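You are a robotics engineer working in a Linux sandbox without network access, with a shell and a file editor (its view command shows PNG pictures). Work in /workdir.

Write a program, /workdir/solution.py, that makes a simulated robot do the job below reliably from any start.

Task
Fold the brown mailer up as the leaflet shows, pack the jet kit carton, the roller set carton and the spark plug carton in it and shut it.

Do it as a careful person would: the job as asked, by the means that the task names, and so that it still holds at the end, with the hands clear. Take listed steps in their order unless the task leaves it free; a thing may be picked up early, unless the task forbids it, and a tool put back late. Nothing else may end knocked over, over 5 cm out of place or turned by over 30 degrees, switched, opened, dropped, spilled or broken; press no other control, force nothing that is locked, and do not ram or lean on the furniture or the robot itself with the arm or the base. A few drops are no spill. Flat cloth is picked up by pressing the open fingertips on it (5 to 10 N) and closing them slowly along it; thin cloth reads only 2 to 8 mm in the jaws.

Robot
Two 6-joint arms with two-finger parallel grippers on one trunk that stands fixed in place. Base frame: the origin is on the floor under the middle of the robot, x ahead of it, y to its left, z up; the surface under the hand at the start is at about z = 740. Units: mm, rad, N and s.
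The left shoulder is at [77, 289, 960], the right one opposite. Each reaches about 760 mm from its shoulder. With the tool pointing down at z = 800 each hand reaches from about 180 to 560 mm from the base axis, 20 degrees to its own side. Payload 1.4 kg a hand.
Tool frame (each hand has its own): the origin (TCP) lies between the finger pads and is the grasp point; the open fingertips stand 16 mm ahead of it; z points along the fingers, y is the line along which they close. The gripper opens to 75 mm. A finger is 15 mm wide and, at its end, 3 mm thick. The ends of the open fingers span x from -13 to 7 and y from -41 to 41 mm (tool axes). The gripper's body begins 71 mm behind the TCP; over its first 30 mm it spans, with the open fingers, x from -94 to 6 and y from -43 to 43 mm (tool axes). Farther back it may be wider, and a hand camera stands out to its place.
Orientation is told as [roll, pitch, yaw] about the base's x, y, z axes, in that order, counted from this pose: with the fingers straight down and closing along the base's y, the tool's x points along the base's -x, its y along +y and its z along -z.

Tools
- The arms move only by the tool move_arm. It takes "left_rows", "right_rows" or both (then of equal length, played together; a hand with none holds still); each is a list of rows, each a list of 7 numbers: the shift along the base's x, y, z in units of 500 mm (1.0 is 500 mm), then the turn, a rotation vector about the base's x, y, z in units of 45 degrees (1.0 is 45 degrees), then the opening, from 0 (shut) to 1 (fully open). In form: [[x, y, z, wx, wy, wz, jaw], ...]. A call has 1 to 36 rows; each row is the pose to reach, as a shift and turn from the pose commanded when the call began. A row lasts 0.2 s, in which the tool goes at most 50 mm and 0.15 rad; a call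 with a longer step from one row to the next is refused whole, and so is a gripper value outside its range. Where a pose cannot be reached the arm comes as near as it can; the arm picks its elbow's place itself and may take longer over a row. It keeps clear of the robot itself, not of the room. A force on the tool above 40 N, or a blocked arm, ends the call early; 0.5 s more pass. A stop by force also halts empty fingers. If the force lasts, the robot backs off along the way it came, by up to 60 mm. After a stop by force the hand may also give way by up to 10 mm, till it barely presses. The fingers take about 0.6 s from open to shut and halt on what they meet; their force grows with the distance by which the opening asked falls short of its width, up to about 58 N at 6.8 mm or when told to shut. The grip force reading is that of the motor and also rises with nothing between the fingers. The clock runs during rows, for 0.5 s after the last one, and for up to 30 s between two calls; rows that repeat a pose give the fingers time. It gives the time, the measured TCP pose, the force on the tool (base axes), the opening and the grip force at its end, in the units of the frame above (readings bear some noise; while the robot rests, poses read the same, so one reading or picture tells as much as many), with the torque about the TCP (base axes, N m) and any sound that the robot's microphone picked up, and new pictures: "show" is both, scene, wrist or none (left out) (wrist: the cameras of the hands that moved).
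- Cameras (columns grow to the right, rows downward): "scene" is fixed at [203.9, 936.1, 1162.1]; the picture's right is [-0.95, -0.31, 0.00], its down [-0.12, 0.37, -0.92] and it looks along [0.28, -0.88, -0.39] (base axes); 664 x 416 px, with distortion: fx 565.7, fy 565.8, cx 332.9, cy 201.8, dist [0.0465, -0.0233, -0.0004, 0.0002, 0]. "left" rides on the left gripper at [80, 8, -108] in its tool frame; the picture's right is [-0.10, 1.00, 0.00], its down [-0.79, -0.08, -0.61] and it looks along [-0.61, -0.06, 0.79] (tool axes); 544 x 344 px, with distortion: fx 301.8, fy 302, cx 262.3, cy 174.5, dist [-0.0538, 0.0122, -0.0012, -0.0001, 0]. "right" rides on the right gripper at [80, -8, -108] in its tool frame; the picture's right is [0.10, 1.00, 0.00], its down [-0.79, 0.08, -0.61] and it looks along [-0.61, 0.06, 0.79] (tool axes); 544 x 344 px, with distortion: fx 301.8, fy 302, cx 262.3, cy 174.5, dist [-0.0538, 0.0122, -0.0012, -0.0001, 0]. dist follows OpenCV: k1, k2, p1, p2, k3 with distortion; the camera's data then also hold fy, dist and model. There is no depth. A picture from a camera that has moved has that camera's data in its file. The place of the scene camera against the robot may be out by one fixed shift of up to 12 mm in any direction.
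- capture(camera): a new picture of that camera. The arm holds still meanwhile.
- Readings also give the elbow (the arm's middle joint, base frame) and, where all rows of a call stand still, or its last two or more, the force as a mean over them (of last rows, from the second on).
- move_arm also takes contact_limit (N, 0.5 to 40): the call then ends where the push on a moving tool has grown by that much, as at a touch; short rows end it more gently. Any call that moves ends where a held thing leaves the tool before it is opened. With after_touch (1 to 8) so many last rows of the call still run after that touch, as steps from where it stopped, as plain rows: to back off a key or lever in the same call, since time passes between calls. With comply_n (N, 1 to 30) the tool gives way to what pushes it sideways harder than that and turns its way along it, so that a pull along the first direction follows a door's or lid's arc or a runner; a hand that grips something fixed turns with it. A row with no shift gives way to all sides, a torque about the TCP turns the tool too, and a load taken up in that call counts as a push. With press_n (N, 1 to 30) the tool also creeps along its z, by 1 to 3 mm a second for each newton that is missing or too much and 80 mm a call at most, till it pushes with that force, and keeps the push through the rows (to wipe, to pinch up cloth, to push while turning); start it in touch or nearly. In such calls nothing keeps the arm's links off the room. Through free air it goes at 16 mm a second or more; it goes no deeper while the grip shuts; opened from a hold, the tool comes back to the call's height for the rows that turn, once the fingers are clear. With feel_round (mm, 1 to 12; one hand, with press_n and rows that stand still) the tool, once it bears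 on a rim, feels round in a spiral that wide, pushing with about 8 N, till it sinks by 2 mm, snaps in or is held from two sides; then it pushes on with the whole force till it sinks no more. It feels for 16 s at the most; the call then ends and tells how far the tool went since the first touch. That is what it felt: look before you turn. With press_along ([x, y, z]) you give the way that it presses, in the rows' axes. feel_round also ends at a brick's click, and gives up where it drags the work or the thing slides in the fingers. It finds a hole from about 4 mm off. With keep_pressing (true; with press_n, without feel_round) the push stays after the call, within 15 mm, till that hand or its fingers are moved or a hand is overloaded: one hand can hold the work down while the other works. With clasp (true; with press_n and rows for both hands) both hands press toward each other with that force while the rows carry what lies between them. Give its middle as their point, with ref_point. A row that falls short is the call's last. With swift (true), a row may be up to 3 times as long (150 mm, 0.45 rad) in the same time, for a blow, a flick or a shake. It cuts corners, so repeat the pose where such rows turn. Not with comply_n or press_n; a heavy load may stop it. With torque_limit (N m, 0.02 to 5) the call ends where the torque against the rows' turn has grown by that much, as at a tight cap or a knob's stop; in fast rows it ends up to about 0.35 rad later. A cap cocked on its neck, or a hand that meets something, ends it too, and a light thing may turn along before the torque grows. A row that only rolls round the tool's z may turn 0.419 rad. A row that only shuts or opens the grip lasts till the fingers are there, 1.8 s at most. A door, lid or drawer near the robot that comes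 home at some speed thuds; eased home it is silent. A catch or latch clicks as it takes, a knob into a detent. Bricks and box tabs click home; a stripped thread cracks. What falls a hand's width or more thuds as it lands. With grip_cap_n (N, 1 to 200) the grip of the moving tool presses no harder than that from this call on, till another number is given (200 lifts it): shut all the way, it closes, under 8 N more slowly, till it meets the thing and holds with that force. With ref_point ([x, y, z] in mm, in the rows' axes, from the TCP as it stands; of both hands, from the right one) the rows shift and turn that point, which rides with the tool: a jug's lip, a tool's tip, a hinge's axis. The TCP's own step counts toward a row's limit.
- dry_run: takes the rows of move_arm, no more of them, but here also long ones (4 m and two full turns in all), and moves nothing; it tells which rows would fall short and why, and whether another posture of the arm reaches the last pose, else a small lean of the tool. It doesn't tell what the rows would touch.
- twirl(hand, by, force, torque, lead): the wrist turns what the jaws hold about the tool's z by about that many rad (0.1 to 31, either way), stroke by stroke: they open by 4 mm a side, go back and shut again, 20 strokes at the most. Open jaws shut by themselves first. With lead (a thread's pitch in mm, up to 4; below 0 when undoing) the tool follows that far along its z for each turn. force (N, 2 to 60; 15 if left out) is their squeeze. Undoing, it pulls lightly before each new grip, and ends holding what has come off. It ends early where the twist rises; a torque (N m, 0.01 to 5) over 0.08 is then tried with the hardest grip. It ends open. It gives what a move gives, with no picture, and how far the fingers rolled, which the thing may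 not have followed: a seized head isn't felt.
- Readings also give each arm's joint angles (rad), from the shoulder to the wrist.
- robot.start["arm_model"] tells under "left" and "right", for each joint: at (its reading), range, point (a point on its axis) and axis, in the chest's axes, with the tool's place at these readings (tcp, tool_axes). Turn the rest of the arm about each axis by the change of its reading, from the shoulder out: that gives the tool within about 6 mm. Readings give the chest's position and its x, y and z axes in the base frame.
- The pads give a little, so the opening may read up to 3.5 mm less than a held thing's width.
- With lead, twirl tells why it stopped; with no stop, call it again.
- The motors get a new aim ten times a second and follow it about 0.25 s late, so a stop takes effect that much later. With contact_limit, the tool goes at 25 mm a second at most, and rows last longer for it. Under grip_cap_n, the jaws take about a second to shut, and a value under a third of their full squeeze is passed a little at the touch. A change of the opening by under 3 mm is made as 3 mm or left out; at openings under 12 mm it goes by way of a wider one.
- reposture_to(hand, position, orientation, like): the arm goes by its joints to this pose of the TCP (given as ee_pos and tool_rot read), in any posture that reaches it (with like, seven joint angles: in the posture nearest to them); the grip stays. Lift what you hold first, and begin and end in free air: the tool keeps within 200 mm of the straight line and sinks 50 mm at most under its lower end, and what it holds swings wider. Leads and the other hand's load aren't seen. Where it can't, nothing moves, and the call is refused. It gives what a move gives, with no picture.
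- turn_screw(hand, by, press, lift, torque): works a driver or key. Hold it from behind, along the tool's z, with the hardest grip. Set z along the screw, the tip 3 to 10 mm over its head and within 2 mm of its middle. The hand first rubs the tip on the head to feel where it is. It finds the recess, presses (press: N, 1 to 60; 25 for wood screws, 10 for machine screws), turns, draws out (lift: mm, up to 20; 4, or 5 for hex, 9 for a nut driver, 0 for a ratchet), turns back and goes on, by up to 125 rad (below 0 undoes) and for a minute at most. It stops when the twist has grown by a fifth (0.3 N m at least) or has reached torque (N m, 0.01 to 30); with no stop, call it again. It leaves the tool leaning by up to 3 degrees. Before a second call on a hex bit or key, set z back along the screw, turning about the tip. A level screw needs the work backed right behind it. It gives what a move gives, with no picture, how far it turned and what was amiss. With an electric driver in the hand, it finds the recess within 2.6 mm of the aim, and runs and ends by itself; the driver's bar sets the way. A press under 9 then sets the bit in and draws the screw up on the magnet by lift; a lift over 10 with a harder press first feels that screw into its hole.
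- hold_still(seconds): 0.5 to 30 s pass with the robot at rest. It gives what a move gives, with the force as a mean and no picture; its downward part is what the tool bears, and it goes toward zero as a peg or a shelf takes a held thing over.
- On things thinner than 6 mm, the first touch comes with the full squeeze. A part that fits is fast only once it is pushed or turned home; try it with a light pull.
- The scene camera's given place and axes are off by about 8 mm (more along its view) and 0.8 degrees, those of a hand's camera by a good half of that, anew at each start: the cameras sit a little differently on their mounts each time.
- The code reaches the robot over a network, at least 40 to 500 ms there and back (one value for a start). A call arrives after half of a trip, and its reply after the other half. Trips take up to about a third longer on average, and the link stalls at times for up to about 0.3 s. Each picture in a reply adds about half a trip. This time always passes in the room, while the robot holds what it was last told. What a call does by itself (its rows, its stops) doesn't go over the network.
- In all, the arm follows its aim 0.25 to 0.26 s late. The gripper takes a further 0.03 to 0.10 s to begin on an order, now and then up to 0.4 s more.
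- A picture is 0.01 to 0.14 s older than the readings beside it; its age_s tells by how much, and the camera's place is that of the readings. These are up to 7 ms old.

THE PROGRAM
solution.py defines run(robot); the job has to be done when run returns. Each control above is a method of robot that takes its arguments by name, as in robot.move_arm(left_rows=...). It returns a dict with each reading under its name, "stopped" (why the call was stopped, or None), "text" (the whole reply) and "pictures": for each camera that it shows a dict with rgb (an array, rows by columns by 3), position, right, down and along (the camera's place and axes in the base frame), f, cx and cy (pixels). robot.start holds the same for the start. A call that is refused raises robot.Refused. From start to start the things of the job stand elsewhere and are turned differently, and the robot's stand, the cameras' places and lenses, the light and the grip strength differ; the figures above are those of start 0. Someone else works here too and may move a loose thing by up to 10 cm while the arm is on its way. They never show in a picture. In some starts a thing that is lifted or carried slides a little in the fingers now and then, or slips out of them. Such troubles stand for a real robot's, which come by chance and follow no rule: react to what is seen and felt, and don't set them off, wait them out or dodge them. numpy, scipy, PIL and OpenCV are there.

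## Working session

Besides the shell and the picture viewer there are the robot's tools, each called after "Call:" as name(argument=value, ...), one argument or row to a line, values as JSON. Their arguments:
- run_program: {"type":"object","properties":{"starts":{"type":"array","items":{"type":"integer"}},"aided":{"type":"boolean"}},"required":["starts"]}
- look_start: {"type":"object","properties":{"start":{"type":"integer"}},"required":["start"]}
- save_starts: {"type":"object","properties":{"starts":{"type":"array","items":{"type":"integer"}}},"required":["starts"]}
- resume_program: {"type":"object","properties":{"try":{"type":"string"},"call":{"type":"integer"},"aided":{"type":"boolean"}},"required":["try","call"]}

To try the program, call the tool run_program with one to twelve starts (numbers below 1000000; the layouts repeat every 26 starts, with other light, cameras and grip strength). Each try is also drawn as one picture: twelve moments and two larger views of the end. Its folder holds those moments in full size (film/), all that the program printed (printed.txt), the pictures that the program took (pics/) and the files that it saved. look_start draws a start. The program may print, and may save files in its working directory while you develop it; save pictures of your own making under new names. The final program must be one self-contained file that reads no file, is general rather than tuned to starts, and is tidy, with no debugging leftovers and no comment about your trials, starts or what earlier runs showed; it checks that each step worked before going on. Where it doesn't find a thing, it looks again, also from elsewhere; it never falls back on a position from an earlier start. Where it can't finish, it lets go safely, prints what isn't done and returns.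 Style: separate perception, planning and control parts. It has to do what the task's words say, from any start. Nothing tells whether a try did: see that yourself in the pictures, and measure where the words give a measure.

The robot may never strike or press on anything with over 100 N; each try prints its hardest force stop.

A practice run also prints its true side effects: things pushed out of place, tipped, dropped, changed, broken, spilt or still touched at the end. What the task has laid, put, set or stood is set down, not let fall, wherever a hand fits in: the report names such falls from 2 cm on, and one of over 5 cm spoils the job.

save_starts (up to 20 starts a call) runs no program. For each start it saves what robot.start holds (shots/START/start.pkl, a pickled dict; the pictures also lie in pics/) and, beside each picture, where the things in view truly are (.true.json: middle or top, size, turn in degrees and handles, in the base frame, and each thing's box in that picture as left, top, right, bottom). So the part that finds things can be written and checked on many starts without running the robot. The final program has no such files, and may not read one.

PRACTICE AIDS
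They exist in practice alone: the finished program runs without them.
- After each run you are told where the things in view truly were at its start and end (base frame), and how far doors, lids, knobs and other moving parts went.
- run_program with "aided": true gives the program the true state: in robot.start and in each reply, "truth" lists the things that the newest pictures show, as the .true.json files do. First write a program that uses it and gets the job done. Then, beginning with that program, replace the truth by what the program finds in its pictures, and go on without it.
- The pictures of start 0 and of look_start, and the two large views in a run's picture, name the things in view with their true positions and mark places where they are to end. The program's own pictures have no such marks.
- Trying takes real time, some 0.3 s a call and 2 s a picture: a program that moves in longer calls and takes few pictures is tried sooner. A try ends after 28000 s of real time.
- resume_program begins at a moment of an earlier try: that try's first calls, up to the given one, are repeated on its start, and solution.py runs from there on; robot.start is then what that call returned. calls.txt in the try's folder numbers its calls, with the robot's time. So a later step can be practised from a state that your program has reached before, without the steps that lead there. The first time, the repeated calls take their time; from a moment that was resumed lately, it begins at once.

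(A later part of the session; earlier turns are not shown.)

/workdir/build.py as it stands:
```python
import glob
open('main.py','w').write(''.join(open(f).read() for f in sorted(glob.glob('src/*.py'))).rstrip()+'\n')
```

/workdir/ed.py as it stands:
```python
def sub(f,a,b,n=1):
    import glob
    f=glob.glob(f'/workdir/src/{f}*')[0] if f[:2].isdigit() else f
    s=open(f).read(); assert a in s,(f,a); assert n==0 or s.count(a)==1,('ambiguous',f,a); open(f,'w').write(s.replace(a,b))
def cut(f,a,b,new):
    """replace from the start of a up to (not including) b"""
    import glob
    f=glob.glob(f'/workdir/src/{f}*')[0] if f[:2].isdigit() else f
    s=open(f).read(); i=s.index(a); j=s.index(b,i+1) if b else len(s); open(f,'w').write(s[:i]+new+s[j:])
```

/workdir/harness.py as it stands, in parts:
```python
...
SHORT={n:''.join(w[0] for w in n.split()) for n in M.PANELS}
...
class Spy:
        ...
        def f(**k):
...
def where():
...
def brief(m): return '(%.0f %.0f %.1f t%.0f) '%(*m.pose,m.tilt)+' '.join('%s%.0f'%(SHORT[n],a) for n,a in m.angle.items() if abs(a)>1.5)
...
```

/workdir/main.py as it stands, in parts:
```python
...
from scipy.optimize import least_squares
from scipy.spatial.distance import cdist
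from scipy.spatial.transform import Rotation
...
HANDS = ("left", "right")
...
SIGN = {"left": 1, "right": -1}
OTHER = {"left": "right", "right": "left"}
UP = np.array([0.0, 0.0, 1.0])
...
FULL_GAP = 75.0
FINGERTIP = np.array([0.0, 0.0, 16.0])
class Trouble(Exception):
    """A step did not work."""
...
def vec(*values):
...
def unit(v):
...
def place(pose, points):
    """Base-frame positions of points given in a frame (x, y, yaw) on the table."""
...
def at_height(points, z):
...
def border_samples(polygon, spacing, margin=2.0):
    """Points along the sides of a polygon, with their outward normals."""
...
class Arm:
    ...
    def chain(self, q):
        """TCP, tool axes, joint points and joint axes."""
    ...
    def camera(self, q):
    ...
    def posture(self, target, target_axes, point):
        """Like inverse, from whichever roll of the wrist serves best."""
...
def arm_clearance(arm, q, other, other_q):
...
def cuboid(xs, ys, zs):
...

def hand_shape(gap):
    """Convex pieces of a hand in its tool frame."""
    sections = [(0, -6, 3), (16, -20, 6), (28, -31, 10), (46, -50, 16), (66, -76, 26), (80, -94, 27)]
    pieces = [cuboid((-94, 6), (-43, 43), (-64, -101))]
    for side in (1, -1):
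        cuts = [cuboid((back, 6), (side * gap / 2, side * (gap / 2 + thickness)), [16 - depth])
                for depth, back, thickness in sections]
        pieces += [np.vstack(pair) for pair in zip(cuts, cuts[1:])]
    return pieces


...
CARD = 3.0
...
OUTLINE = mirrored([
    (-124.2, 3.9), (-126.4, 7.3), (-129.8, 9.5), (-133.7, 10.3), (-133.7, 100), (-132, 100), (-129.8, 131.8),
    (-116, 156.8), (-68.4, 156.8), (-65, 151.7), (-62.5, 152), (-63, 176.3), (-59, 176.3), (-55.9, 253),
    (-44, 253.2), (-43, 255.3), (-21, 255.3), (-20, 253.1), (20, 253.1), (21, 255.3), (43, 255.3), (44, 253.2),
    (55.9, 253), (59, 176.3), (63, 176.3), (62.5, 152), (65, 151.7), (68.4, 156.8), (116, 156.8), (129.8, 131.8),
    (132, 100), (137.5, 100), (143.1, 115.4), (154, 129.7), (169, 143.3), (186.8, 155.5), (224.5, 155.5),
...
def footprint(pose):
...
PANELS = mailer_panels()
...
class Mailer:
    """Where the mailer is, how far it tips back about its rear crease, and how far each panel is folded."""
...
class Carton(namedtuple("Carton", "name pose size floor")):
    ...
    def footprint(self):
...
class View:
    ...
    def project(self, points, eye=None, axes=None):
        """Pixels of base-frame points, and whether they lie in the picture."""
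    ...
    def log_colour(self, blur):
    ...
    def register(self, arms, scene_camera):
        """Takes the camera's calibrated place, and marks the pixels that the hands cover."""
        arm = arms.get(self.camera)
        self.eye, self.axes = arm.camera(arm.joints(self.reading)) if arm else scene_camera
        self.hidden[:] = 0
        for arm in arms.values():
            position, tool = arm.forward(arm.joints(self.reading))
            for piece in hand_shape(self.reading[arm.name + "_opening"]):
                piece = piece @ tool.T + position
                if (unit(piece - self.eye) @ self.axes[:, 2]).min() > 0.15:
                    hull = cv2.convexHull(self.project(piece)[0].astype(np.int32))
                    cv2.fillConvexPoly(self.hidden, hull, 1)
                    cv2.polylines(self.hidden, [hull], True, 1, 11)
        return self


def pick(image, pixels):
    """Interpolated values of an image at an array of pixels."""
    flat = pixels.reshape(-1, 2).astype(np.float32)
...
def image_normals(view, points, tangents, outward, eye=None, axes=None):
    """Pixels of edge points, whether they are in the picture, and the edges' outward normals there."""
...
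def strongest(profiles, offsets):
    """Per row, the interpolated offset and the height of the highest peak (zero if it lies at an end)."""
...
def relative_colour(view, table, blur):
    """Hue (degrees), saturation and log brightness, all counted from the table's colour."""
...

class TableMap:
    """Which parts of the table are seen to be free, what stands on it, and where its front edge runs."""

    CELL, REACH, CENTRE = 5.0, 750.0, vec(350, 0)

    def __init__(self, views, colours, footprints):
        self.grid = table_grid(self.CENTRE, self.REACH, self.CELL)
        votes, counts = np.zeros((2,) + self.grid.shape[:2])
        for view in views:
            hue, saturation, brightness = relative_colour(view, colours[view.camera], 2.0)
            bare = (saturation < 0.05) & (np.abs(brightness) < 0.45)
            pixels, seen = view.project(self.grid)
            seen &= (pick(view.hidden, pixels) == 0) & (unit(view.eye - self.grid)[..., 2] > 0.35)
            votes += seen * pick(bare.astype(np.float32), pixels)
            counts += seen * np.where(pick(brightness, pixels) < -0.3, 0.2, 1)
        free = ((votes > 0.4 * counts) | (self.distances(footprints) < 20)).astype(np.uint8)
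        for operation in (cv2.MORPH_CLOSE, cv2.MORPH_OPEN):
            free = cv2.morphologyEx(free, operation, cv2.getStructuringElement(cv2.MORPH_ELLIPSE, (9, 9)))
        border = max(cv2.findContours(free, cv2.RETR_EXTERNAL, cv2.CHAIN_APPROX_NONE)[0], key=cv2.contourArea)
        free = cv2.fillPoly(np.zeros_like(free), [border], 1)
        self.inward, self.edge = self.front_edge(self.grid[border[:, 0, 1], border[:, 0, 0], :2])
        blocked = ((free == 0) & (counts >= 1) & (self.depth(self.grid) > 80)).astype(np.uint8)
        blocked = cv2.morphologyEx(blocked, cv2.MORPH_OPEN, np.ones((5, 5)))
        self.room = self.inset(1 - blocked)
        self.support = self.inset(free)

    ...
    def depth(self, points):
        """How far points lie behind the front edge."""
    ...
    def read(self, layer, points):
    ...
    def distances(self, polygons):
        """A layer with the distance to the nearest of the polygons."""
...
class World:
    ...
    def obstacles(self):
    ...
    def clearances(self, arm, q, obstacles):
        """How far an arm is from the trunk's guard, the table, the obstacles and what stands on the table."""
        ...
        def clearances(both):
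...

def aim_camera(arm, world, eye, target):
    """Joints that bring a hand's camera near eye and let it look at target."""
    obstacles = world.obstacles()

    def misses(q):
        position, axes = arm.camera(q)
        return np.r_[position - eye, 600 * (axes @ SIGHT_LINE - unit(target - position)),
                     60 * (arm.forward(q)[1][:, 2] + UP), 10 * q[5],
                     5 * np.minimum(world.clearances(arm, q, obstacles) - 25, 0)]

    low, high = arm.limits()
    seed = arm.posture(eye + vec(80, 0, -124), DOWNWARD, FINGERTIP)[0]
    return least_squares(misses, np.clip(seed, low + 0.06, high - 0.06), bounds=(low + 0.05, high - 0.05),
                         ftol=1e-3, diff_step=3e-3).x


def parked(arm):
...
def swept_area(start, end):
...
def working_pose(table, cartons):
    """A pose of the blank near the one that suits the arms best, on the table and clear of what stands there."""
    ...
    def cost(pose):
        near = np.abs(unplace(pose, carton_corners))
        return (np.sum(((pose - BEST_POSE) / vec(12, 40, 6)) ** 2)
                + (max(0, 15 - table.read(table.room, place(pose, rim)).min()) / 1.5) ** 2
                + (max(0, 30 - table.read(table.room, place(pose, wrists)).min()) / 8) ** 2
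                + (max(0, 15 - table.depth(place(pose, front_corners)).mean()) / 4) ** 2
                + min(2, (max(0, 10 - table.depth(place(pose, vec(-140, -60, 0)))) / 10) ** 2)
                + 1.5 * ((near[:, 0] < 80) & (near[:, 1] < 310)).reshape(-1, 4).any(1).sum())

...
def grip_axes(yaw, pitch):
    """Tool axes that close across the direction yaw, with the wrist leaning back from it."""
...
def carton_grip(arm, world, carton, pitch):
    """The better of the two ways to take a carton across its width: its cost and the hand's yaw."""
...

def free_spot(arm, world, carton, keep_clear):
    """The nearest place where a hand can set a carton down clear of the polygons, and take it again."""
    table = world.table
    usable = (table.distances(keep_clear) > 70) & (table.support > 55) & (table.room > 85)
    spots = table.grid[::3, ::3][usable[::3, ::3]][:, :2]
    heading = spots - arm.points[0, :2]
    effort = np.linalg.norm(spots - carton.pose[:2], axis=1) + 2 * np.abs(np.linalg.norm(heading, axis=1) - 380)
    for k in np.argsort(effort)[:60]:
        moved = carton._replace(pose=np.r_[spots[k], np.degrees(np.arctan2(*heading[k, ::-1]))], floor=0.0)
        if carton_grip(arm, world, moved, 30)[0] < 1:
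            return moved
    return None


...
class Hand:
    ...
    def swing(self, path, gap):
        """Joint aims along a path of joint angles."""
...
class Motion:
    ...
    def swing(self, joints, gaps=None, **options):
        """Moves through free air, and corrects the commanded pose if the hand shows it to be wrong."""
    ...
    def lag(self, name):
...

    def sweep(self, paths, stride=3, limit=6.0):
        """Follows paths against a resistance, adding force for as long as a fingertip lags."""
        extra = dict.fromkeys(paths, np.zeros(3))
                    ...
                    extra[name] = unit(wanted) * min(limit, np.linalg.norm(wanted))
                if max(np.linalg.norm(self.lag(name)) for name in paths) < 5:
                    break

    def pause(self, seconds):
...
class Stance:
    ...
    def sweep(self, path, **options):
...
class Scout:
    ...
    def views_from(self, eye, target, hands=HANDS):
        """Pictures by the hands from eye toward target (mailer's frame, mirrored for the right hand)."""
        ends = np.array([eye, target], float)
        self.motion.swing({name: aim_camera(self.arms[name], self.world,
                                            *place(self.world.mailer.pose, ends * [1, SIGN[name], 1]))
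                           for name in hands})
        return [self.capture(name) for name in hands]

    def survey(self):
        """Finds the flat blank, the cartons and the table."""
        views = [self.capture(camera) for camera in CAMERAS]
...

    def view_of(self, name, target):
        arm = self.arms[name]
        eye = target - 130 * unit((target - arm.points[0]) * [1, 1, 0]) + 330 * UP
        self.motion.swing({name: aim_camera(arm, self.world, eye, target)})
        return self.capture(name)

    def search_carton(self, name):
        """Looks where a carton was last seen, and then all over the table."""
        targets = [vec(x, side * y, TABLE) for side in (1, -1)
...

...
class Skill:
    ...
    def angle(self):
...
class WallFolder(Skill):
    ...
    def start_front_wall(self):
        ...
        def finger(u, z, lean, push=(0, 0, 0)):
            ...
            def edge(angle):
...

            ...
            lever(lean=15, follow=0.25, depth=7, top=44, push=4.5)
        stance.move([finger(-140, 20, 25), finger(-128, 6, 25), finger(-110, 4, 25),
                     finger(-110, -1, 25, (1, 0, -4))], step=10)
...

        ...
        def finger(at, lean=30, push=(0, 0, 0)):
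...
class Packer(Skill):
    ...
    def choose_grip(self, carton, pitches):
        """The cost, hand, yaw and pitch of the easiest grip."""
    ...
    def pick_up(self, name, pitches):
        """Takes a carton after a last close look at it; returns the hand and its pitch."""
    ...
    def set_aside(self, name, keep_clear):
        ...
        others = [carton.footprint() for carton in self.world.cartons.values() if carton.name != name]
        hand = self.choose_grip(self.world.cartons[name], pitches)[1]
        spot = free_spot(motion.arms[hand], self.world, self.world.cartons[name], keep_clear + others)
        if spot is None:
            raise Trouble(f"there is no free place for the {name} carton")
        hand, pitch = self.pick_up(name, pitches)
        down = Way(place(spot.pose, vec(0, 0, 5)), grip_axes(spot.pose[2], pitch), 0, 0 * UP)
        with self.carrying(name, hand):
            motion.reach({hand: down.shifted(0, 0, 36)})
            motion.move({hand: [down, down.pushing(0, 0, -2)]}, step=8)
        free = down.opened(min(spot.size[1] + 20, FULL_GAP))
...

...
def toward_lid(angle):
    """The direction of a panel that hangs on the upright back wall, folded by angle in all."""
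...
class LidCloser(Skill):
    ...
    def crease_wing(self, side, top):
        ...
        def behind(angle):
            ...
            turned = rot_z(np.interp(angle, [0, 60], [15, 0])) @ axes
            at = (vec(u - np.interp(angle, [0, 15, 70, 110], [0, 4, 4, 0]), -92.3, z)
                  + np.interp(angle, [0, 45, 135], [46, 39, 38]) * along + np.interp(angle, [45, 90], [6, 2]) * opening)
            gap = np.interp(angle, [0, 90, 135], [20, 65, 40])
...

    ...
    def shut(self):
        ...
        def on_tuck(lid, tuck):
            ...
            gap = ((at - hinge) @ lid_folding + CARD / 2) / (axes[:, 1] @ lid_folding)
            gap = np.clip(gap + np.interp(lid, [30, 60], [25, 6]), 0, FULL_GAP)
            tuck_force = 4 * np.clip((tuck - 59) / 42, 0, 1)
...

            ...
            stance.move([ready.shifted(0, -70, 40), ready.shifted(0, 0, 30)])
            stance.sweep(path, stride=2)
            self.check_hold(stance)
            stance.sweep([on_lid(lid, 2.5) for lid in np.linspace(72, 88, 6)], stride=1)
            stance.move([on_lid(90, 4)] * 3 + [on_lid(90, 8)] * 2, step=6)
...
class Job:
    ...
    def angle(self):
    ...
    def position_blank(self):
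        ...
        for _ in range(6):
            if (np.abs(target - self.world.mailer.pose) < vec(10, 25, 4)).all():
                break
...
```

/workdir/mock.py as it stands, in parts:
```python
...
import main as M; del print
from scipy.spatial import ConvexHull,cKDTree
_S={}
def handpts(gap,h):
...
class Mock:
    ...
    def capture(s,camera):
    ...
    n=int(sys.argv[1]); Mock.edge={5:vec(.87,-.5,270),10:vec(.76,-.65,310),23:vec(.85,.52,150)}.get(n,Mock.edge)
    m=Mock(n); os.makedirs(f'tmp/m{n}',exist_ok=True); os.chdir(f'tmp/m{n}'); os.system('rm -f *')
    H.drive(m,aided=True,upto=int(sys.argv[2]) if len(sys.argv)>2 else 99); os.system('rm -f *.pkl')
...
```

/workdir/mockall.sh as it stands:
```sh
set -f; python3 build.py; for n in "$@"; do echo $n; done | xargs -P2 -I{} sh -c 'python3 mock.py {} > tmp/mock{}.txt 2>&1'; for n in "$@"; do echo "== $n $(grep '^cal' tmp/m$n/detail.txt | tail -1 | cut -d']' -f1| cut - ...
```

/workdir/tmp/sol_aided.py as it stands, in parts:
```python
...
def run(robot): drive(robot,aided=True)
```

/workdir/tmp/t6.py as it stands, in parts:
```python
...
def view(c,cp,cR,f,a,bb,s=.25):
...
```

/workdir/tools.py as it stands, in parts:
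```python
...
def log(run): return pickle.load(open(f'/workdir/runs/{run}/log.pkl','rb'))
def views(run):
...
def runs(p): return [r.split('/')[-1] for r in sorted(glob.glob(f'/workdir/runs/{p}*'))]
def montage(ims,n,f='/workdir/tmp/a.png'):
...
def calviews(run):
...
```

View /workdir/tmp/a.png

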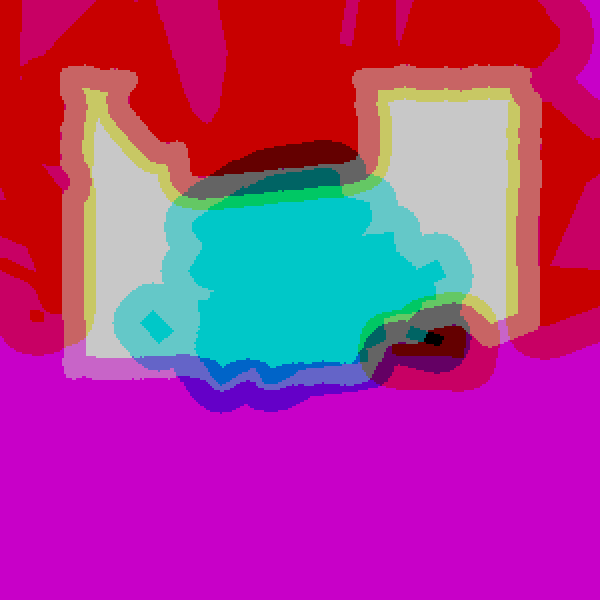

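```bash
cd /workdir && python3 - <<'EOF'
from tools import *
s=pickle.loads(pickle.load(open('runs/061_start128/states.pkl','rb'))[0]['job']); w=s.world; table=t=w.table; arm=s.motion.arms['right']; carton=w.cartons['roller set']
target=working_pose(t,w.cartons.values()); keep_clear=swept_area(w.mailer.pose,target)+[c.footprint() for c in w.cartons.values() if c is not carton]
usable = (table.distances(keep_clear) > 70) & (table.support > 55) & (table.room > 85)
spots = table.grid[::3, ::3][usable[::3, ::3]][:, :2]
heading = spots - arm.points[0, :2]
effort = np.linalg.norm(spots - carton.pose[:2], axis=1) + 2 * np.abs(np.linalg.norm(heading, axis=1) - 380)
for k in np.argsort(effort)[:120:12]:
    pose=np.r_[spots[k], np.degrees(np.arctan2(*heading[k, ::-1]))]; q,miss=arm.posture(place(pose,6*UP),grip_axes(pose[2],30),FINGERTIP); print(pose,round(miss,1),w.clearances(arm,q,w.obstacles()))
L,V=calviews('061_start128'); V=[v for v in V if v.camera=='right' and v.d['tag'].startswith('find')]
montage([V[-1].rgb,V[-2].rgb],2)
EOF
```

```text
[ 425. -405.  -16.] 0.0 [ 99.2 -37.2 142.8 -91.2]
[ 470.  -375.   -10.4] 0.0 [ 141.   -37.1  118.8 -105. ]
[ 485. -360.   -8.] 0.0 [ 155.   -37.1  109.5 -105. ]
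[ 380.  -510.   -33.3] 0.0 [ 86.4 -37.2 244.2 -77.9]
[ 365.  -450.   -26.2] 0.0 [ 49.7 -37.1 193.5 -60.5]
[ 410. -510.  -31.] 0.0 [112.9 -37.1 238.6 -94.3]
[ 500.  -405.   -13.4] 0.0 [ 172.6  -37.1  154.  -105. ]
[ 515.  -390.   -11.2] 0.0 [ 186.4  -37.1  141.9 -105. ]
[ 530.  -360.    -7.3] 0.0 [ 199.8  -37.1  121.7 -105. ]
[ 530.  -405.   -12.6] 0.0 [ 199.5  -37.1  148.5 -105. ]
```

View /workdir/tmp/a.png

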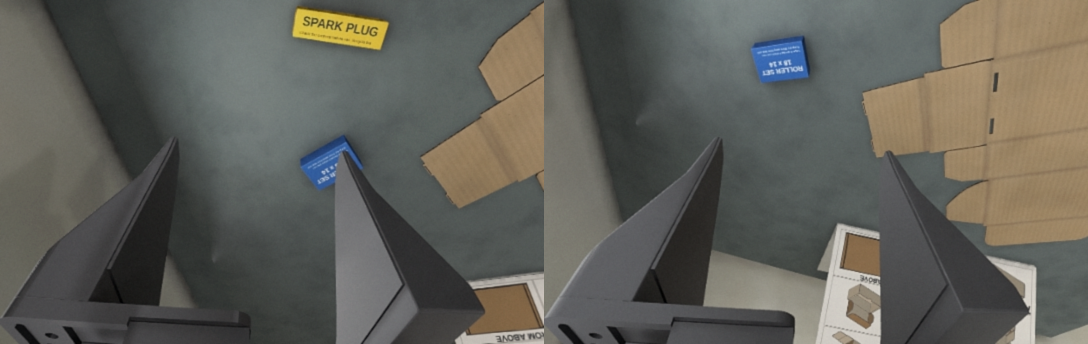

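```bash
cd /workdir && python3 - <<'EOF'
from ed import *
sub('35','class TableMap:','''def bare_table(saturation, brightness):
    """Pixels of the table's colour, and sheens that join them without an edge."""
    plain = (saturation < 0.05) & (np.abs(brightness) < 0.45)
    smooth = (saturation < 0.07) & (brightness > 0) & (np.hypot(*np.gradient(brightness)) < 0.015)
    labels = cv2.connectedComponents(smooth.astype(np.uint8), connectivity=4)[1]
    share = np.bincount(labels.ravel(), plain.ravel()) / np.maximum(np.bincount(labels.ravel()), 1)
    return plain | smooth & (share[labels] > 0.25)


class TableMap:''')
sub('35','''            hue, saturation, brightness = relative_colour(view, colours[view.camera], 2.0)
            bare = (saturation < 0.05) & (np.abs(brightness) < 0.45)
''','''            _, saturation, brightness = relative_colour(view, colours[view.camera], 2.0)
''')
sub('35','pick(bare.astype(np.float32), pixels)','pick(bare_table(saturation, brightness).astype(np.float32), pixels)')
sub('35','''        blocked = ((free == 0) & (counts >= 1) & (self.depth(self.grid) > 80)).astype(np.uint8)
''','''        beyond = self.distances([cv2.convexHull(np.vstack(footprints)[:, :2].astype(np.float32))[:, 0]]) > 30
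        blocked = ((free == 0) & (counts >= 1) & beyond & (self.depth(self.grid) > 80)).astype(np.uint8)
''')
cut('50','def free_spot',None,'''def free_spot(arm, world, carton, keep_clear, pitch):
    """A place nearby where a hand can set a carton down clear of the polygons, and take it again."""
    table = world.table
    usable = (table.distances(keep_clear) > 70) & (table.support > 55) & (table.room > 85)
    spots = table.grid[::3, ::3][usable[::3, ::3]][:, :2]
    heading = spots - arm.points[0, :2]
    effort = np.linalg.norm(spots - carton.pose[:2], axis=1) + 2 * np.abs(np.linalg.norm(heading, axis=1) - 380)
    best, least = None, 5.0
    for k in np.argsort(effort)[:200:2]:
        moved = carton._replace(pose=np.r_[spots[k], np.degrees(np.arctan2(*heading[k, ::-1]))], floor=0.0)
        cost = max(carton_grip(arm, world, moved, angle)[0] for angle in {pitch, 30})
        if cost < least:
            best, least = moved, cost
        if least < 1:
            break
    return best


''')
sub('85','''        hand = self.choose_grip(self.world.cartons[name], pitches)[1]
        spot = free_spot(motion.arms[hand], self.world, self.world.cartons[name], keep_clear + others)
        if spot is None:
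            raise Trouble(f"there is no free place for the {name} carton")
        hand, pitch = self.pick_up(name, pitches)
''','''        hand, pitch = self.pick_up(name, pitches)
        spot = free_spot(motion.arms[hand], self.world, self.world.cartons[name], keep_clear + others, pitch)
        if spot is None:
            raise Trouble(f"there is no free place for the {name} carton")
''')
# wing and lid
sub('85','np.interp(angle, [0, 15, 70, 110], [0, 4, 4, 0])','np.interp(angle, [0, 15, 45, 70, 110], [0, 7, 8, 5, 0])')
sub('85','np.interp(angle, [0, 45, 135], [46, 39, 38])','np.interp(angle, [45, 90, 135], [46, 43, 38])')
sub('85','gap = np.clip(gap + np.interp(lid, [30, 60], [25, 6]), 0, FULL_GAP)','gap = np.clip(gap + np.interp(40 * toward_lid(lid + tuck) @ axes[:, 2], [8, 24], [22, 4]), 0, FULL_GAP)')
sub('60','''    def sweep(self, paths, stride=3, limit=6.0):
        """Follows paths against a resistance, adding force for as long as a fingertip lags."""''','''    def sweep(self, paths, stride=3, limit=6.0, tolerance=np.inf):
        """Follows paths against a resistance, adding force up to a limit for as long as a fingertip lags."""''')
sub('60','''                if max(np.linalg.norm(self.lag(name)) for name in paths) < 5:
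                    break
''','''                lag = max(np.linalg.norm(self.lag(name)) for name in paths)
                if lag < 5:
                    break
            if lag > tolerance:
                raise Trouble("something is in the finger's way")
''')
sub('85','stance.sweep(path, stride=2)','stance.sweep(path, stride=2, tolerance=14)')
sub('85','np.linspace(72, 88, 6)], stride=1)','np.linspace(72, 88, 6)], stride=1, tolerance=16)')
# cameras keep clear of the other arm
sub('50','''def aim_camera(arm, world, eye, target):
    """Joints that bring a hand's camera near eye and let it look at target."""''','''def aim_camera(arm, world, eye, target, other):
    """Joints that bring a hand's camera near eye and let it look at target, clear of the other (arm, joints)."""''')
sub('50','5 * np.minimum(world.clearances(arm, q, obstacles) - 25, 0)]','''5 * np.minimum(world.clearances(arm, q, obstacles) - 25, 0),
                     5 * min(arm_clearance(arm, q, *other) - 40, 0)]''')
cut('70','        ends = np.array([eye, target], float)','        return [self.capture(name) for name in hands]','''        ends = np.array([eye, target], float)
        joints = {name: parked(arm) if name in hands else self.motion.joints(name) for name, arm in self.arms.items()}
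        for name in hands:
            eye, target = place(self.world.mailer.pose, ends * [1, SIGN[name], 1])
            other = OTHER[name]
            joints[name] = aim_camera(self.arms[name], self.world, eye, target, (self.arms[other], joints[other]))
        self.motion.swing({name: joints[name] for name in hands})
''')
cut('70','    def view_of','    def search_carton','''    def view_of(self, name, target):
        arm, other = self.arms[name], self.arms[OTHER[name]]
        eye = target - 130 * unit((target - arm.points[0]) * [1, 1, 0]) + 330 * UP
        self.motion.swing({name: aim_camera(arm, self.world, eye, target, (other, parked(other))),
                           other.name: parked(other)})
        return self.capture(name)

''')
EOF
python3 build.py; cat > t12.py <<'EOF'
from tools import *
ims=[]
for r in [x for p in sys.argv[1:] for x in runs(p)]:
    s=pickle.loads(pickle.load(open(f'runs/{r}/states.pkl','rb'))[0]['job']); w=s.world
    V=[v.register(s.scout.arms,None) for v in views(r) if v.camera in HANDS and v.d['tag'].startswith('find')][4:]
    t=TableMap(V,s.scout.colours,[c.footprint() for c in w.cartons.values()]+[footprint(w.mailer.pose)])
    print(r,working_pose(t,w.cartons.values()),working_pose(w.table,w.cartons.values()),t.edge,w.table.edge)
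    ims.append(np.dstack([(w.table.support>0)*200,(t.support>0)*200,(t.room>0)*200]).astype('u1')[::-1,::-1][20:220])
montage(ims,3)
EOF
python3 t12.py 061
```

```text
061_start104 [392.  15.  -2.] [392.  15.  -2.] 242.56441593361163 242.56441593361163
061_start106 [367.  15.   0.] [367.  15.   0.] 168.32957241732692 168.32957241732692
061_start113 [367. -30.   2.] [367. -30.   2.] 139.459869160935 139.459869160935
061_start117 [386.   0.   0.] [386.   0.   0.] 219.34939349303158 219.34939349303158
061_start120 [386.  30.   0.] [386.  30.   0.] 212.0 212.0
061_start128 [348. -45.   6.] [348. -45.   6.] 138.25331449381534 138.25331449381534
```

View /workdir/tmp/a.png

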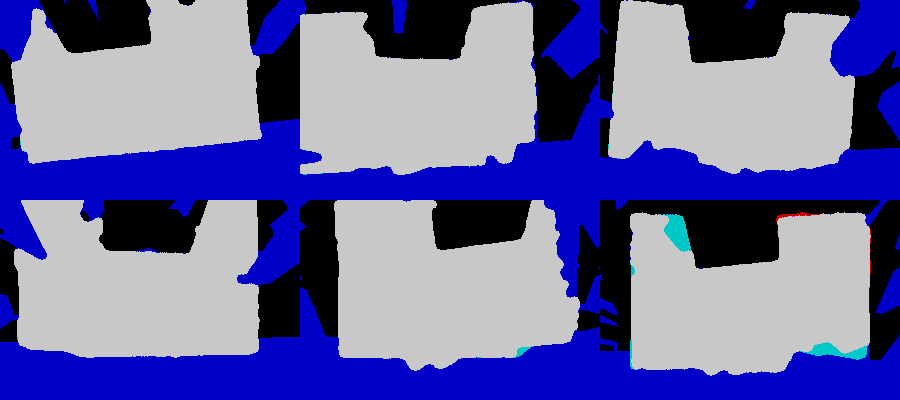

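```bash
cd /workdir && python3 - <<'EOF'
from ed import *
sub('80','finger(-140, 20, 25), finger(-128, 6, 25)','finger(-138, 24, 13), finger(-128, 9, 16)')
sub('mock.py',"    m=Mock(n);","    if os.environ.get('POSE'): M.working_pose=lambda *a:vec(*eval(os.environ['POSE']))\n    m=Mock(n);")
EOF
POSE=345,-45,6 SKIP='crease_front_ear.*arms' sh mockall.sh 24 16
```

```text
== 24 [344.5 -44.8   6.  g6 ALL DONE views_from:1258 l trunk 37; l tuck 7 pick_up:1711 r trunk 39 pick_up:1712 r trunk 29; l trunk 31 pick_up:1724 r trunk 34; l trunk 33 pick_up:1725 r trunk 34; l trunk 33 carrying:1737 r trunk 34; l trunk 33 lever:1441 r trunk 21 lever:1434 r trunk 23 lever:1435 r trunk 24 lever:1436 r trunk 37 start_front_wall:1451 r trunk 24 start_front_wall:1456 r trunk 30 start_front_wall:1457 r trunk 31 crease_front_wall:1473 r trunk 20 crease_front_wall:1475 r trunk 7 cre
== 16 [344.3 -45.    6.  g4 ALL DONE start_front_wall:1445 r trunk 40 lever:1441 r trunk 20 lever:1434 r trunk 23 lever:1435 r trunk 24 start_front_wall:1451 r trunk 24 start_front_wall:1456 r trunk 30 start_front_wall:1457 r trunk 31 crease_front_wall:1473 r trunk 20 crease_front_wall:1475 r trunk 7 crease_front_wall:1476 r trunk 16 crease_front_wall:1481 r trunk 26 crease_back_ear:1504 l trunk 35 crease_front_ear:1530 l ik -10; l trunk 3; r trunk 21 turn_back_wall:1558 l trunk 7 trim_back_wall
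```

```bash
cd /workdir && python3 - <<'EOF'
from ed import *
sub('50','max(0, 15 - table.read(table.room, place(pose, rim))','max(0, 6 - table.read(table.room, place(pose, rim))')
sub('90','< vec(10, 25, 4)','< vec(7, 25, 4)')
EOF
python3 build.py; python3 - <<'EOF'
from tools import *
import harness as H
L,V=calviews('061_start120'); V={v.d['call']:v for v in V}
for i,k in enumerate(L['looks']): print(i,k['calls'][0],''.join(V[c].camera[0] for c in k['calls']),[H.SHORT.get(n,n) for n in k['moved']][:4],H.brief(k['true'])[:110] if i<13 else '')
K=L['looks']
montage([V[c].rgb[:344,60*(V[c].camera=='scene'):][:,:544] for i in (3,10,-3) for c in K[i]['calls']],3)
EOF
```

```text
0 73 lrs ['pose'] (378 26 8.6 t0) 
1 83 lrs ['pose'] (382 30 3.8 t0) 
2 151 lrs ['tilt', 'bw', 'fw'] (382 31 3.4 t16) fw40 bw16
3 165 lrs ['fw', 'lfe', 'rfe'] (382 31 3.4 t17) fw87 bw16 lfe-13 rfe-13
4 182 lrs ['lbe'] (382 30 3.4 t14) fw87 bw14 lfe-13 lbe97 rfe-13
5 199 lrs ['rbe'] (382 31 3.4 t14) fw87 bw14 lfe-13 lbe97 rfe-13 rbe96
6 215 lrs ['lfe', 'fw'] (384 33 3.3 t14) fw88 bw14 lfe90 lbe97 rfe-13 rbe96
7 231 lrs ['rfe', 'fw'] (385 31 3.3 t15) fw88 bw14 lfe90 lbe97 rfe88 rbe96
8 238 lsr ['tilt', 'bw'] (385 31 3.3 t0) fw88 bw15 lfe90 lbe97 rfe88 rbe96
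9 249 lsr ['tilt', 'bw'] (386 31 2.9 t0) fw88 bw34 lfe90 lbe90 rfe88 rbe96
10 259 rsl ['bw'] (386 31 2.8 t0) fw88 bw90 lfe90 lbe90 rfe88 rbe96
11 271 rsl ['row'] (389 31 3.4 t0) fw88 bw90 lfe90 lbe89 rfe88 rbe96 row22
12 291 lrs ['bw'] (390 33 2.7 t0) fw88 bw91 lfe90 lbe91 rfe90 rbe90 row90 rwt85 riw94
13 306 lsr ['low'] 
14 321 lrs ['bw'] 
15 332 lrs [] 
16 350 lrs [] 
17 367 lrs [] 
18 401 lrs [] 
19 417 lrs ['t', 'l'] 
20 435 lrs ['lw', 'l'] 
21 453 lrs ['rw', 'l'] 
22 471 lrs ['rw', 'l'] 
23 492 lrs ['l', 't'] 
24 554 lrs ['l', 't'] 
25 562 lrs ['pose', 'tilt', 'fw', 'bw'] 
26 599 lrs ['l', 't'] 
```

View /workdir/tmp/a.png

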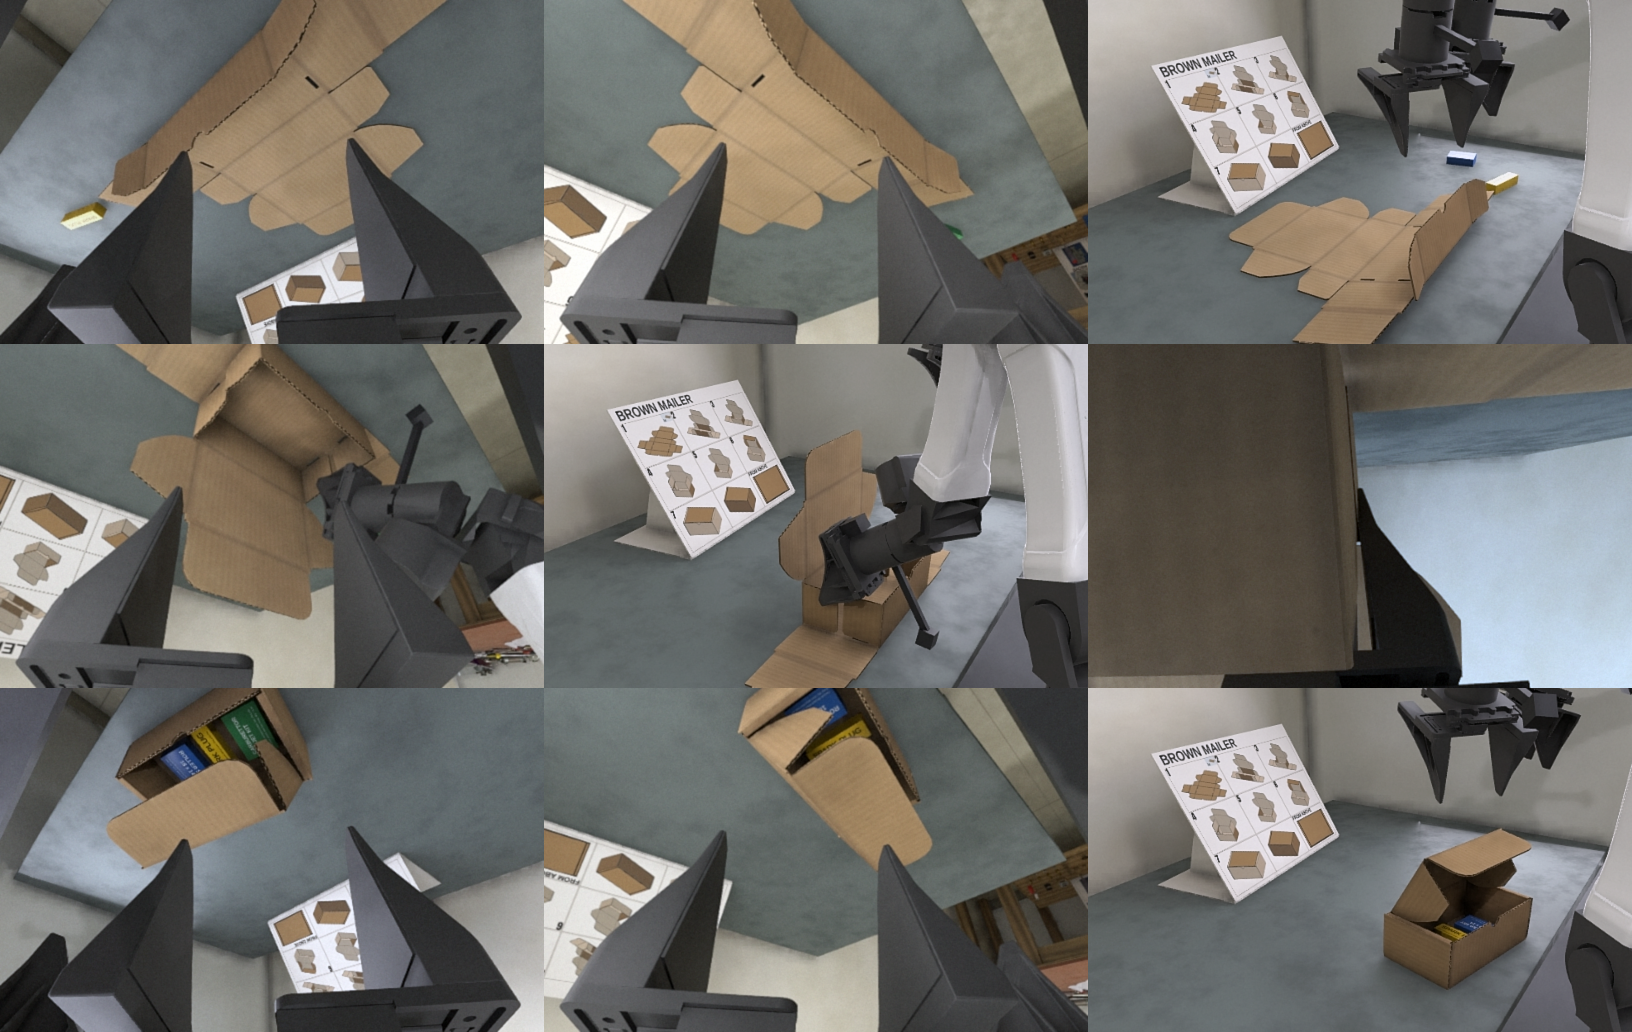

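```bash
cd /workdir && cat > src/40_fit.py <<'EOF'
def inside(polygon, point):
    return cv2.pointPolygonTest(polygon.astype(np.float32), tuple(map(float, point)), False) >= 0


def edge_samples():
    """Points along all cuts and creases: their panel, flat place and outward way, and which lie on cuts."""
    rows = []
    for index, panel in enumerate(PANELS.values()):
        for point, outward in zip(*border_samples(panel.shape, 6.0)):
            beyond = [name for name, other in PANELS.items() if inside(other.shape, point + outward)]
            if inside(OUTLINE, point - 2 * outward) and beyond in ([], [panel.parent]):
                rows.append((index, vec(*point, CARD / 2), vec(*outward, 0), not beyond))
    return tuple(map(np.array, zip(*rows)))


EDGE_PANELS, EDGE_POINTS, EDGE_OUTWARD, EDGE_IS_CUT = edge_samples()
PANEL_SIDES = np.array([np.resize(ConvexHull(panel.shape).equations, (8, 3)) for panel in PANELS.values()], np.float32)


def first_hits(eye, rays, turns, shifts):
    """How far rays go before they meet a panel."""
    origin = np.einsum("pi,pij->pj", eye - shifts, turns)[..., None].astype(np.float32)
    local = (turns.transpose(0, 2, 1) @ rays.T).astype(np.float32)
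    reach = (CARD / 2 - origin[:, 2]) / (local[:, 2] + 1e-9)
    beyond = PANEL_SIDES[..., :2] @ (origin[:, :2] + reach[:, None] * local[:, :2]) + PANEL_SIDES[..., 2:]
    return np.where((beyond.max(1) < 0) & (reach > 0), reach, np.inf).min(0)


Matches = namedtuple("Matches", "samples pixels across shift strength outline")


class CardEvidence:
    """What one view shows of the card: where it is brown, where the brown ends and where dark lines run."""

    def __init__(self, view):
        self.view = view
        colour = view.log_colour(1.0)
        warmth, redness = colour[..., 0] - colour[..., 2], colour[..., 0] - colour[..., 1]
        brown = np.clip(np.minimum(warmth / 0.3, (redness + 0.03) / 0.14), 0, 1) * (warmth < 0.3 + 2.5 * redness)
        votes = (2 * brown - 1.1) * (view.hidden == 0) * (np.abs(warmth - 0.2) < 0.5) * (redness > -0.25)
        self.votes = cv2.resize(votes, None, fx=0.5, fy=0.5, interpolation=cv2.INTER_AREA)
        self.slope = np.dstack(np.gradient(warmth + redness)[::-1])
        down, right = np.gradient(view.log_colour(1.1).mean(2))
        self.bend = np.dstack([np.gradient(right, axis=1), 2 * np.gradient(right, axis=0), np.gradient(down, axis=0)])

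    def overlap(self, polygons):
        """Brown minus other pixels under the polygons."""
        mask = np.zeros(self.votes.shape, np.uint8)
        pixels = np.round(8 * np.clip(self.view.project(polygons)[0], -2000, 2000) - 4).astype(np.int32)
        for polygon in pixels:
            cv2.fillConvexPoly(mask, polygon, 1, shift=4)
        return 4 * float(self.votes[mask > 0].sum())

    def match(self, turns, shifts, reach):
        """Looks, within reach pixels, for each edge that should be visible."""
        view, turn = self.view, turns[EDGE_PANELS]
        points = np.einsum("nij,nj->ni", turn, EDGE_POINTS) + shifts[EDGE_PANELS]
        outward = np.einsum("nij,nj->ni", turn, EDGE_OUTWARD)
        distance, rays = np.linalg.norm(points - view.eye, axis=1), unit(points - view.eye)
        tangents = np.cross(outward, turn[..., 2])
        aside = unit(np.cross(rays, tangents))
        aside *= np.where((aside * outward).sum(1) < 0, -1, 1)[:, None]
        pixels, seen, across = image_normals(view, points, tangents, aside)
        k = np.nonzero(seen & (np.abs((rays * tangents).sum(1)) < 0.93))[0]
        k = k[first_hits(view.eye, rays[k], turns, shifts) > distance[k] - 2]
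        outline = np.isinf(first_hits(view.eye, unit(rays[k] + 0.012 * aside[k]), turns, shifts))
        bulge = np.where(EDGE_IS_CUT[k], np.abs((aside[k] * turn[k, :, 2]).sum(1)), 1) * outline * CARD / 2
        pixels, across = pixels[k] + across[k] * (bulge * view.focal[0] / distance[k])[:, None], across[k]
        offsets = np.arange(-reach - 1, reach + 1.1)
        probes = pixels[:, None] + offsets[:, None] * across[:, None]
        x, y = across.T
        steps = np.einsum("nki,ni->nk", pick(self.slope, probes), -across) / 0.07
        lines = np.einsum("nki,ni->nk", pick(self.bend, probes), np.c_[x * x, x * y, y * y]) / 0.03
        shift, strength = strongest(np.where(outline[:, None], steps, lines) * (1 - 0.4 * (offsets / offsets[0]) ** 2),
                                    offsets)
        return Matches(k, pixels, across, shift, np.clip(1.5 * strength - 0.5, 0, 1), outline)


class MailerFit:
    """Fits the mailer's state (pose, tilt and folds) to a few views, starting from what is expected."""

    NAMES = ["pose"] * 3 + ["tilt", *list(PANELS)[1:]]
    RANGES = {"tilt": (0, 36), "wall": (0, 105), "ear": (-36, 130), "lid": (-30, 94), "tuck": (-6, 115),
              "top": (0, 95), "wing": (-6, 125)}

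    def __init__(self, views, expected, moved):
        self.evidence = [CardEvidence(view) for view in views]
        self.expected = np.r_[expected.pose, expected.tilt, list(expected.angle.values())[1:]]
        self.moved = [i for name in moved for i, own in enumerate(self.NAMES) if own == name and i >= 3]
        self.spread = np.r_[15, 15, 5, np.full(len(PANELS), 2.0)]
        self.spread[self.moved] = 15

    @staticmethod
    def mailer(state):
        mailer = Mailer(state[:3])
        mailer.tilt = state[3]
        mailer.angle.update(zip(list(PANELS)[1:], state[4:]))
        return mailer

    def frames(self, state):
        return tuple(map(np.array, zip(*self.mailer(state).frames().values())))

    def overlap(self, state):
        turns, shifts = self.frames(state)
        polygons = PANEL_CORNERS @ turns.transpose(0, 2, 1) + shifts[:, None]
        return sum(evidence.overlap(polygons) for evidence in self.evidence)

    def score(self, state):
        """How well a state explains the brown area and the edges; no edge counts twice."""
        score, frames = self.overlap(state) / 60, self.frames(state)
        for evidence in self.evidence:
            found = evidence.match(*frames, 2)
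            cells = (found.pixels + found.shift[:, None] * found.across) // 7 @ [1, 1000]
            _, members, counts = np.unique(cells, return_inverse=True, return_counts=True)
            due = np.where(found.outline, 0.6, np.where(EDGE_IS_CUT[found.samples], 0.35, 0.15))
            score += ((found.strength - due) / counts[members]).sum()
        return score - np.log1p(((state - self.expected) / self.spread) ** 2).sum()

    def slide(self, state, steps):
        """Climbs to the pose at which the mailer covers most of the brown."""
        best = self.overlap(state)
        for step in steps:
            for _ in range(12):
                trials = state + np.pad(np.r_[np.eye(3), -np.eye(3)] * step * [1, 1, 0.4], ((0, 0), (0, len(PANELS))))
                overlaps = [self.overlap(trial) for trial in trials]
                if max(overlaps) <= best:
                    break
                state, best = trials[np.argmax(overlaps)], max(overlaps)
        return state

    def scan(self, state, index):
        """Tries one fold through its whole range."""
        angles = np.r_[state[index], np.arange(*self.RANGES[self.NAMES[index].split()[-1]], 3.0)]
        trials = np.tile(state, (len(angles), 1))
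        trials[:, index] = angles
        if self.NAMES[index] == "tilt" and state[5] < 40:
            trials = np.r_[trials, trials + np.outer(angles - state[5], np.eye(len(state))[5])]
        return max(trials, key=self.score)

    def refine(self, state, reaches):
        """Draws the model's edges onto those seen; each camera may turn a little.  Also gives the agreement."""
        count = len(state)
        prior = np.diag(1 / np.r_[self.spread, np.full(2 * len(self.evidence), 0.8)] ** 2)
        nudges = np.zeros(2 * len(self.evidence))

        def points(at):
            turns, shifts = self.frames(at)
            return np.einsum("nij,nj->ni", turns[EDGE_PANELS], EDGE_POINTS) + shifts[EDGE_PANELS]

        for reach in reaches:
            varied = np.array([points(at) for at in np.r_[[state], state + 0.1 * np.eye(count)]])
            matches = [evidence.match(*self.frames(state), reach) for evidence in self.evidence]
            rows = []
            for i, (evidence, found) in enumerate(zip(self.evidence, matches)):
                pixels = evidence.view.project(varied[:, found.samples])[0]
                rows.append(np.c_[10 * ((pixels[1:] - pixels[0]) * found.across).sum(2).T,
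                                  np.kron(np.eye(len(matches))[i], found.across)])
            jacobian, found = np.vstack(rows), Matches(*map(np.concatenate, zip(*matches)))
            trust = found.strength * np.where(found.outline | EDGE_IS_CUT[found.samples], 1, 0.3)
            change = np.r_[np.zeros(count), nudges]
            for scale in np.maximum(reach * vec(0.6, 0.4, 0.25, 0.25), 0.9):
                miss = found.shift - jacobian @ change
                weights = trust / (2 * scale * (1 + (miss / scale) ** 2 / 2)) ** 2
                change = np.linalg.solve(jacobian.T @ (weights[:, None] * jacobian) + prior,
                                         jacobian.T @ (weights * found.shift)
                                         + prior[:, :count] @ (self.expected - state))
            state, nudges = state + change[:count], change[count:]
        agreeing = found.outline & (found.strength > 0.3) & (np.abs(miss) < 2)
        return state, agreeing.sum() / (found.outline.sum() + 10)

    def solve(self, start):
        state = self.slide(start, (8, 3))
        for reaches in ((9, 6, 4), (5, 3, 3)):
            for index in self.moved:
                state = self.scan(state, index)
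            state, agreement = self.refine(state, reaches)
        return state, agreement


EOF
python3 - <<'EOF'
from ed import *
sub('10','from scipy.spatial.distance','from scipy.spatial import ConvexHull\nfrom scipy.spatial.distance')
sub('40','\n\n\ndef first_hits','''
PANEL_CORNERS = np.array([at_height(panel.shape.take(range(8), 0, mode="clip"), CARD / 2) for panel in PANELS.values()])


def first_hits''')
cut('30','        for arm in arms.values():\n            position, tool = arm.forward','        return self\n','''        for arm in arms.values():
            position, tool, joints, _ = arm.chain(arm.joints(self.reading))
            pieces = [piece @ tool.T + position for piece in hand_shape(self.reading[arm.name + "_opening"])]
            if arm.name != self.camera:
                pieces += [piece @ tool.T + position for piece in WRIST_SHAPE]
                pieces += [centre + cuboid(*[(-36, 36)] * 3) for link in np.linspace(joints[1:4], joints[2:5], 7)
                           for centre in link]
            for piece in pieces:
                if (unit(piece - self.eye) @ self.axes[:, 2]).min() > 0.15:
                    hull = cv2.convexHull(self.project(piece)[0].astype(np.int32))
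                    cv2.fillConvexPoly(self.hidden, hull, 1)
                    cv2.polylines(self.hidden, [hull], True, 1, 11)
''')
sub('30','marks the pixels that the hands cover','marks the pixels that the arms cover')
sub('20','def hand_shape','''WRIST_SHAPE = [cuboid((-78, -10), (-34, 34), (-101, -215)), cuboid((-10, 85), (-12, 12), (-117, -128)),
               cuboid((72, 102), (-22, 22), (-105, -136))]


def hand_shape''')
EOF
cat > ev.py <<'EOF'
"""python3 ev.py RUNPREFIX.. : estimator errors on recorded looks"""
from tools import *
import harness as H, time
from multiprocessing import Pool
del print
def load(r):
    L=log(r); V={v.d['call']:v for v in views(r)}; out=[]
    S=pickle.load(open(f'runs/{r}/states.pkl','rb'))
    for i,k in enumerate(L['looks']):
        W=[V[c].register(L['arms'],L['scene']) for c in k['calls']]
        if len(W)==3 and W[1].camera=='scene': W=W[:2]
        out.append((i,k,W))
    return out
def vecof(m): return np.r_[m.pose,m.tilt,list(m.angle.values())[1:]]
NM=['x','y','yaw','tilt']+[H.SHORT[n] for n in list(PANELS)[1:]]
def one(r):
    R=[]
    for i,k,W in load(r):
        t=time.time(); f=MailerFit(W,k['prior'],k['moved']); s,a=f.solve(f.expected) if not hasattr(f,'best') else f.best()
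        R.append((r,i,[H.SHORT.get(n,n) for n in k['moved']][:3],s-vecof(k['true']),a,time.time()-t))
    return R
def overlay(W,s,f):
    ims=[]
    for e in f.evidence:
        im=e.view.rgb.copy(); im[e.view.hidden>0]//=2; m=e.match(*f.frames(s),2)
        for p,st,o in zip(m.pixels,m.strength,m.outline): im[int(round(p[1])):,int(round(p[0])):][:2,:2]=((0,255,0) if o else (0,255,255)) if st>.3 else ((255,0,0) if o else (255,0,255))
        ims.append(im[:344,60*(e.view.camera=='scene'):][:,:544])
    return ims+[0*ims[0]]*(3-len(ims))
if __name__=='__main__':
    with Pool(2) as P: R=sum(P.map(one,[r for p in sys.argv[1:] for r in runs(p) if 'looks' in log(r)]),[])
    E=np.array([x[3] for x in R]); print(len(R),'looks; time %.1f max %.1f; agree'%(np.mean([x[5] for x in R]),max(x[5] for x in R)),np.percentile([x[4] for x in R],(0,5,50)).round(2).tolist())
    print(*['%s %+.1f/%.1f'%(n,m,s) for n,m,s in zip(NM,np.median(E,0),np.percentile(np.abs(E),95,0))])
    lim=np.array([4,4,1.5,2.5,4,2.5,4,5]+[7,7,5,12,12,7]*2)
    B=[x for x in R if (np.abs(x[3])>lim).any() or x[4]<.6]; print(len(B),'bad')
    for r,i,mv,e,a,t in B[:22]: print(r[:3]+r[9:],i,*mv,'a%.2f'%a,*['%s%+.0f'%(n,d) for n,d,l in zip(NM,e,lim) if abs(d)>l])
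EOF
python3 build.py; time python3 ev.py 061
```

```text
Traceback (most recent call last):
  File "/workdir/ev.py", line 5, in <module>
    del print
        ^^^^^
NameError: name 'print' is not defined

real	0m0.555s
user	0m0.670s
sys	0m0.061s
```

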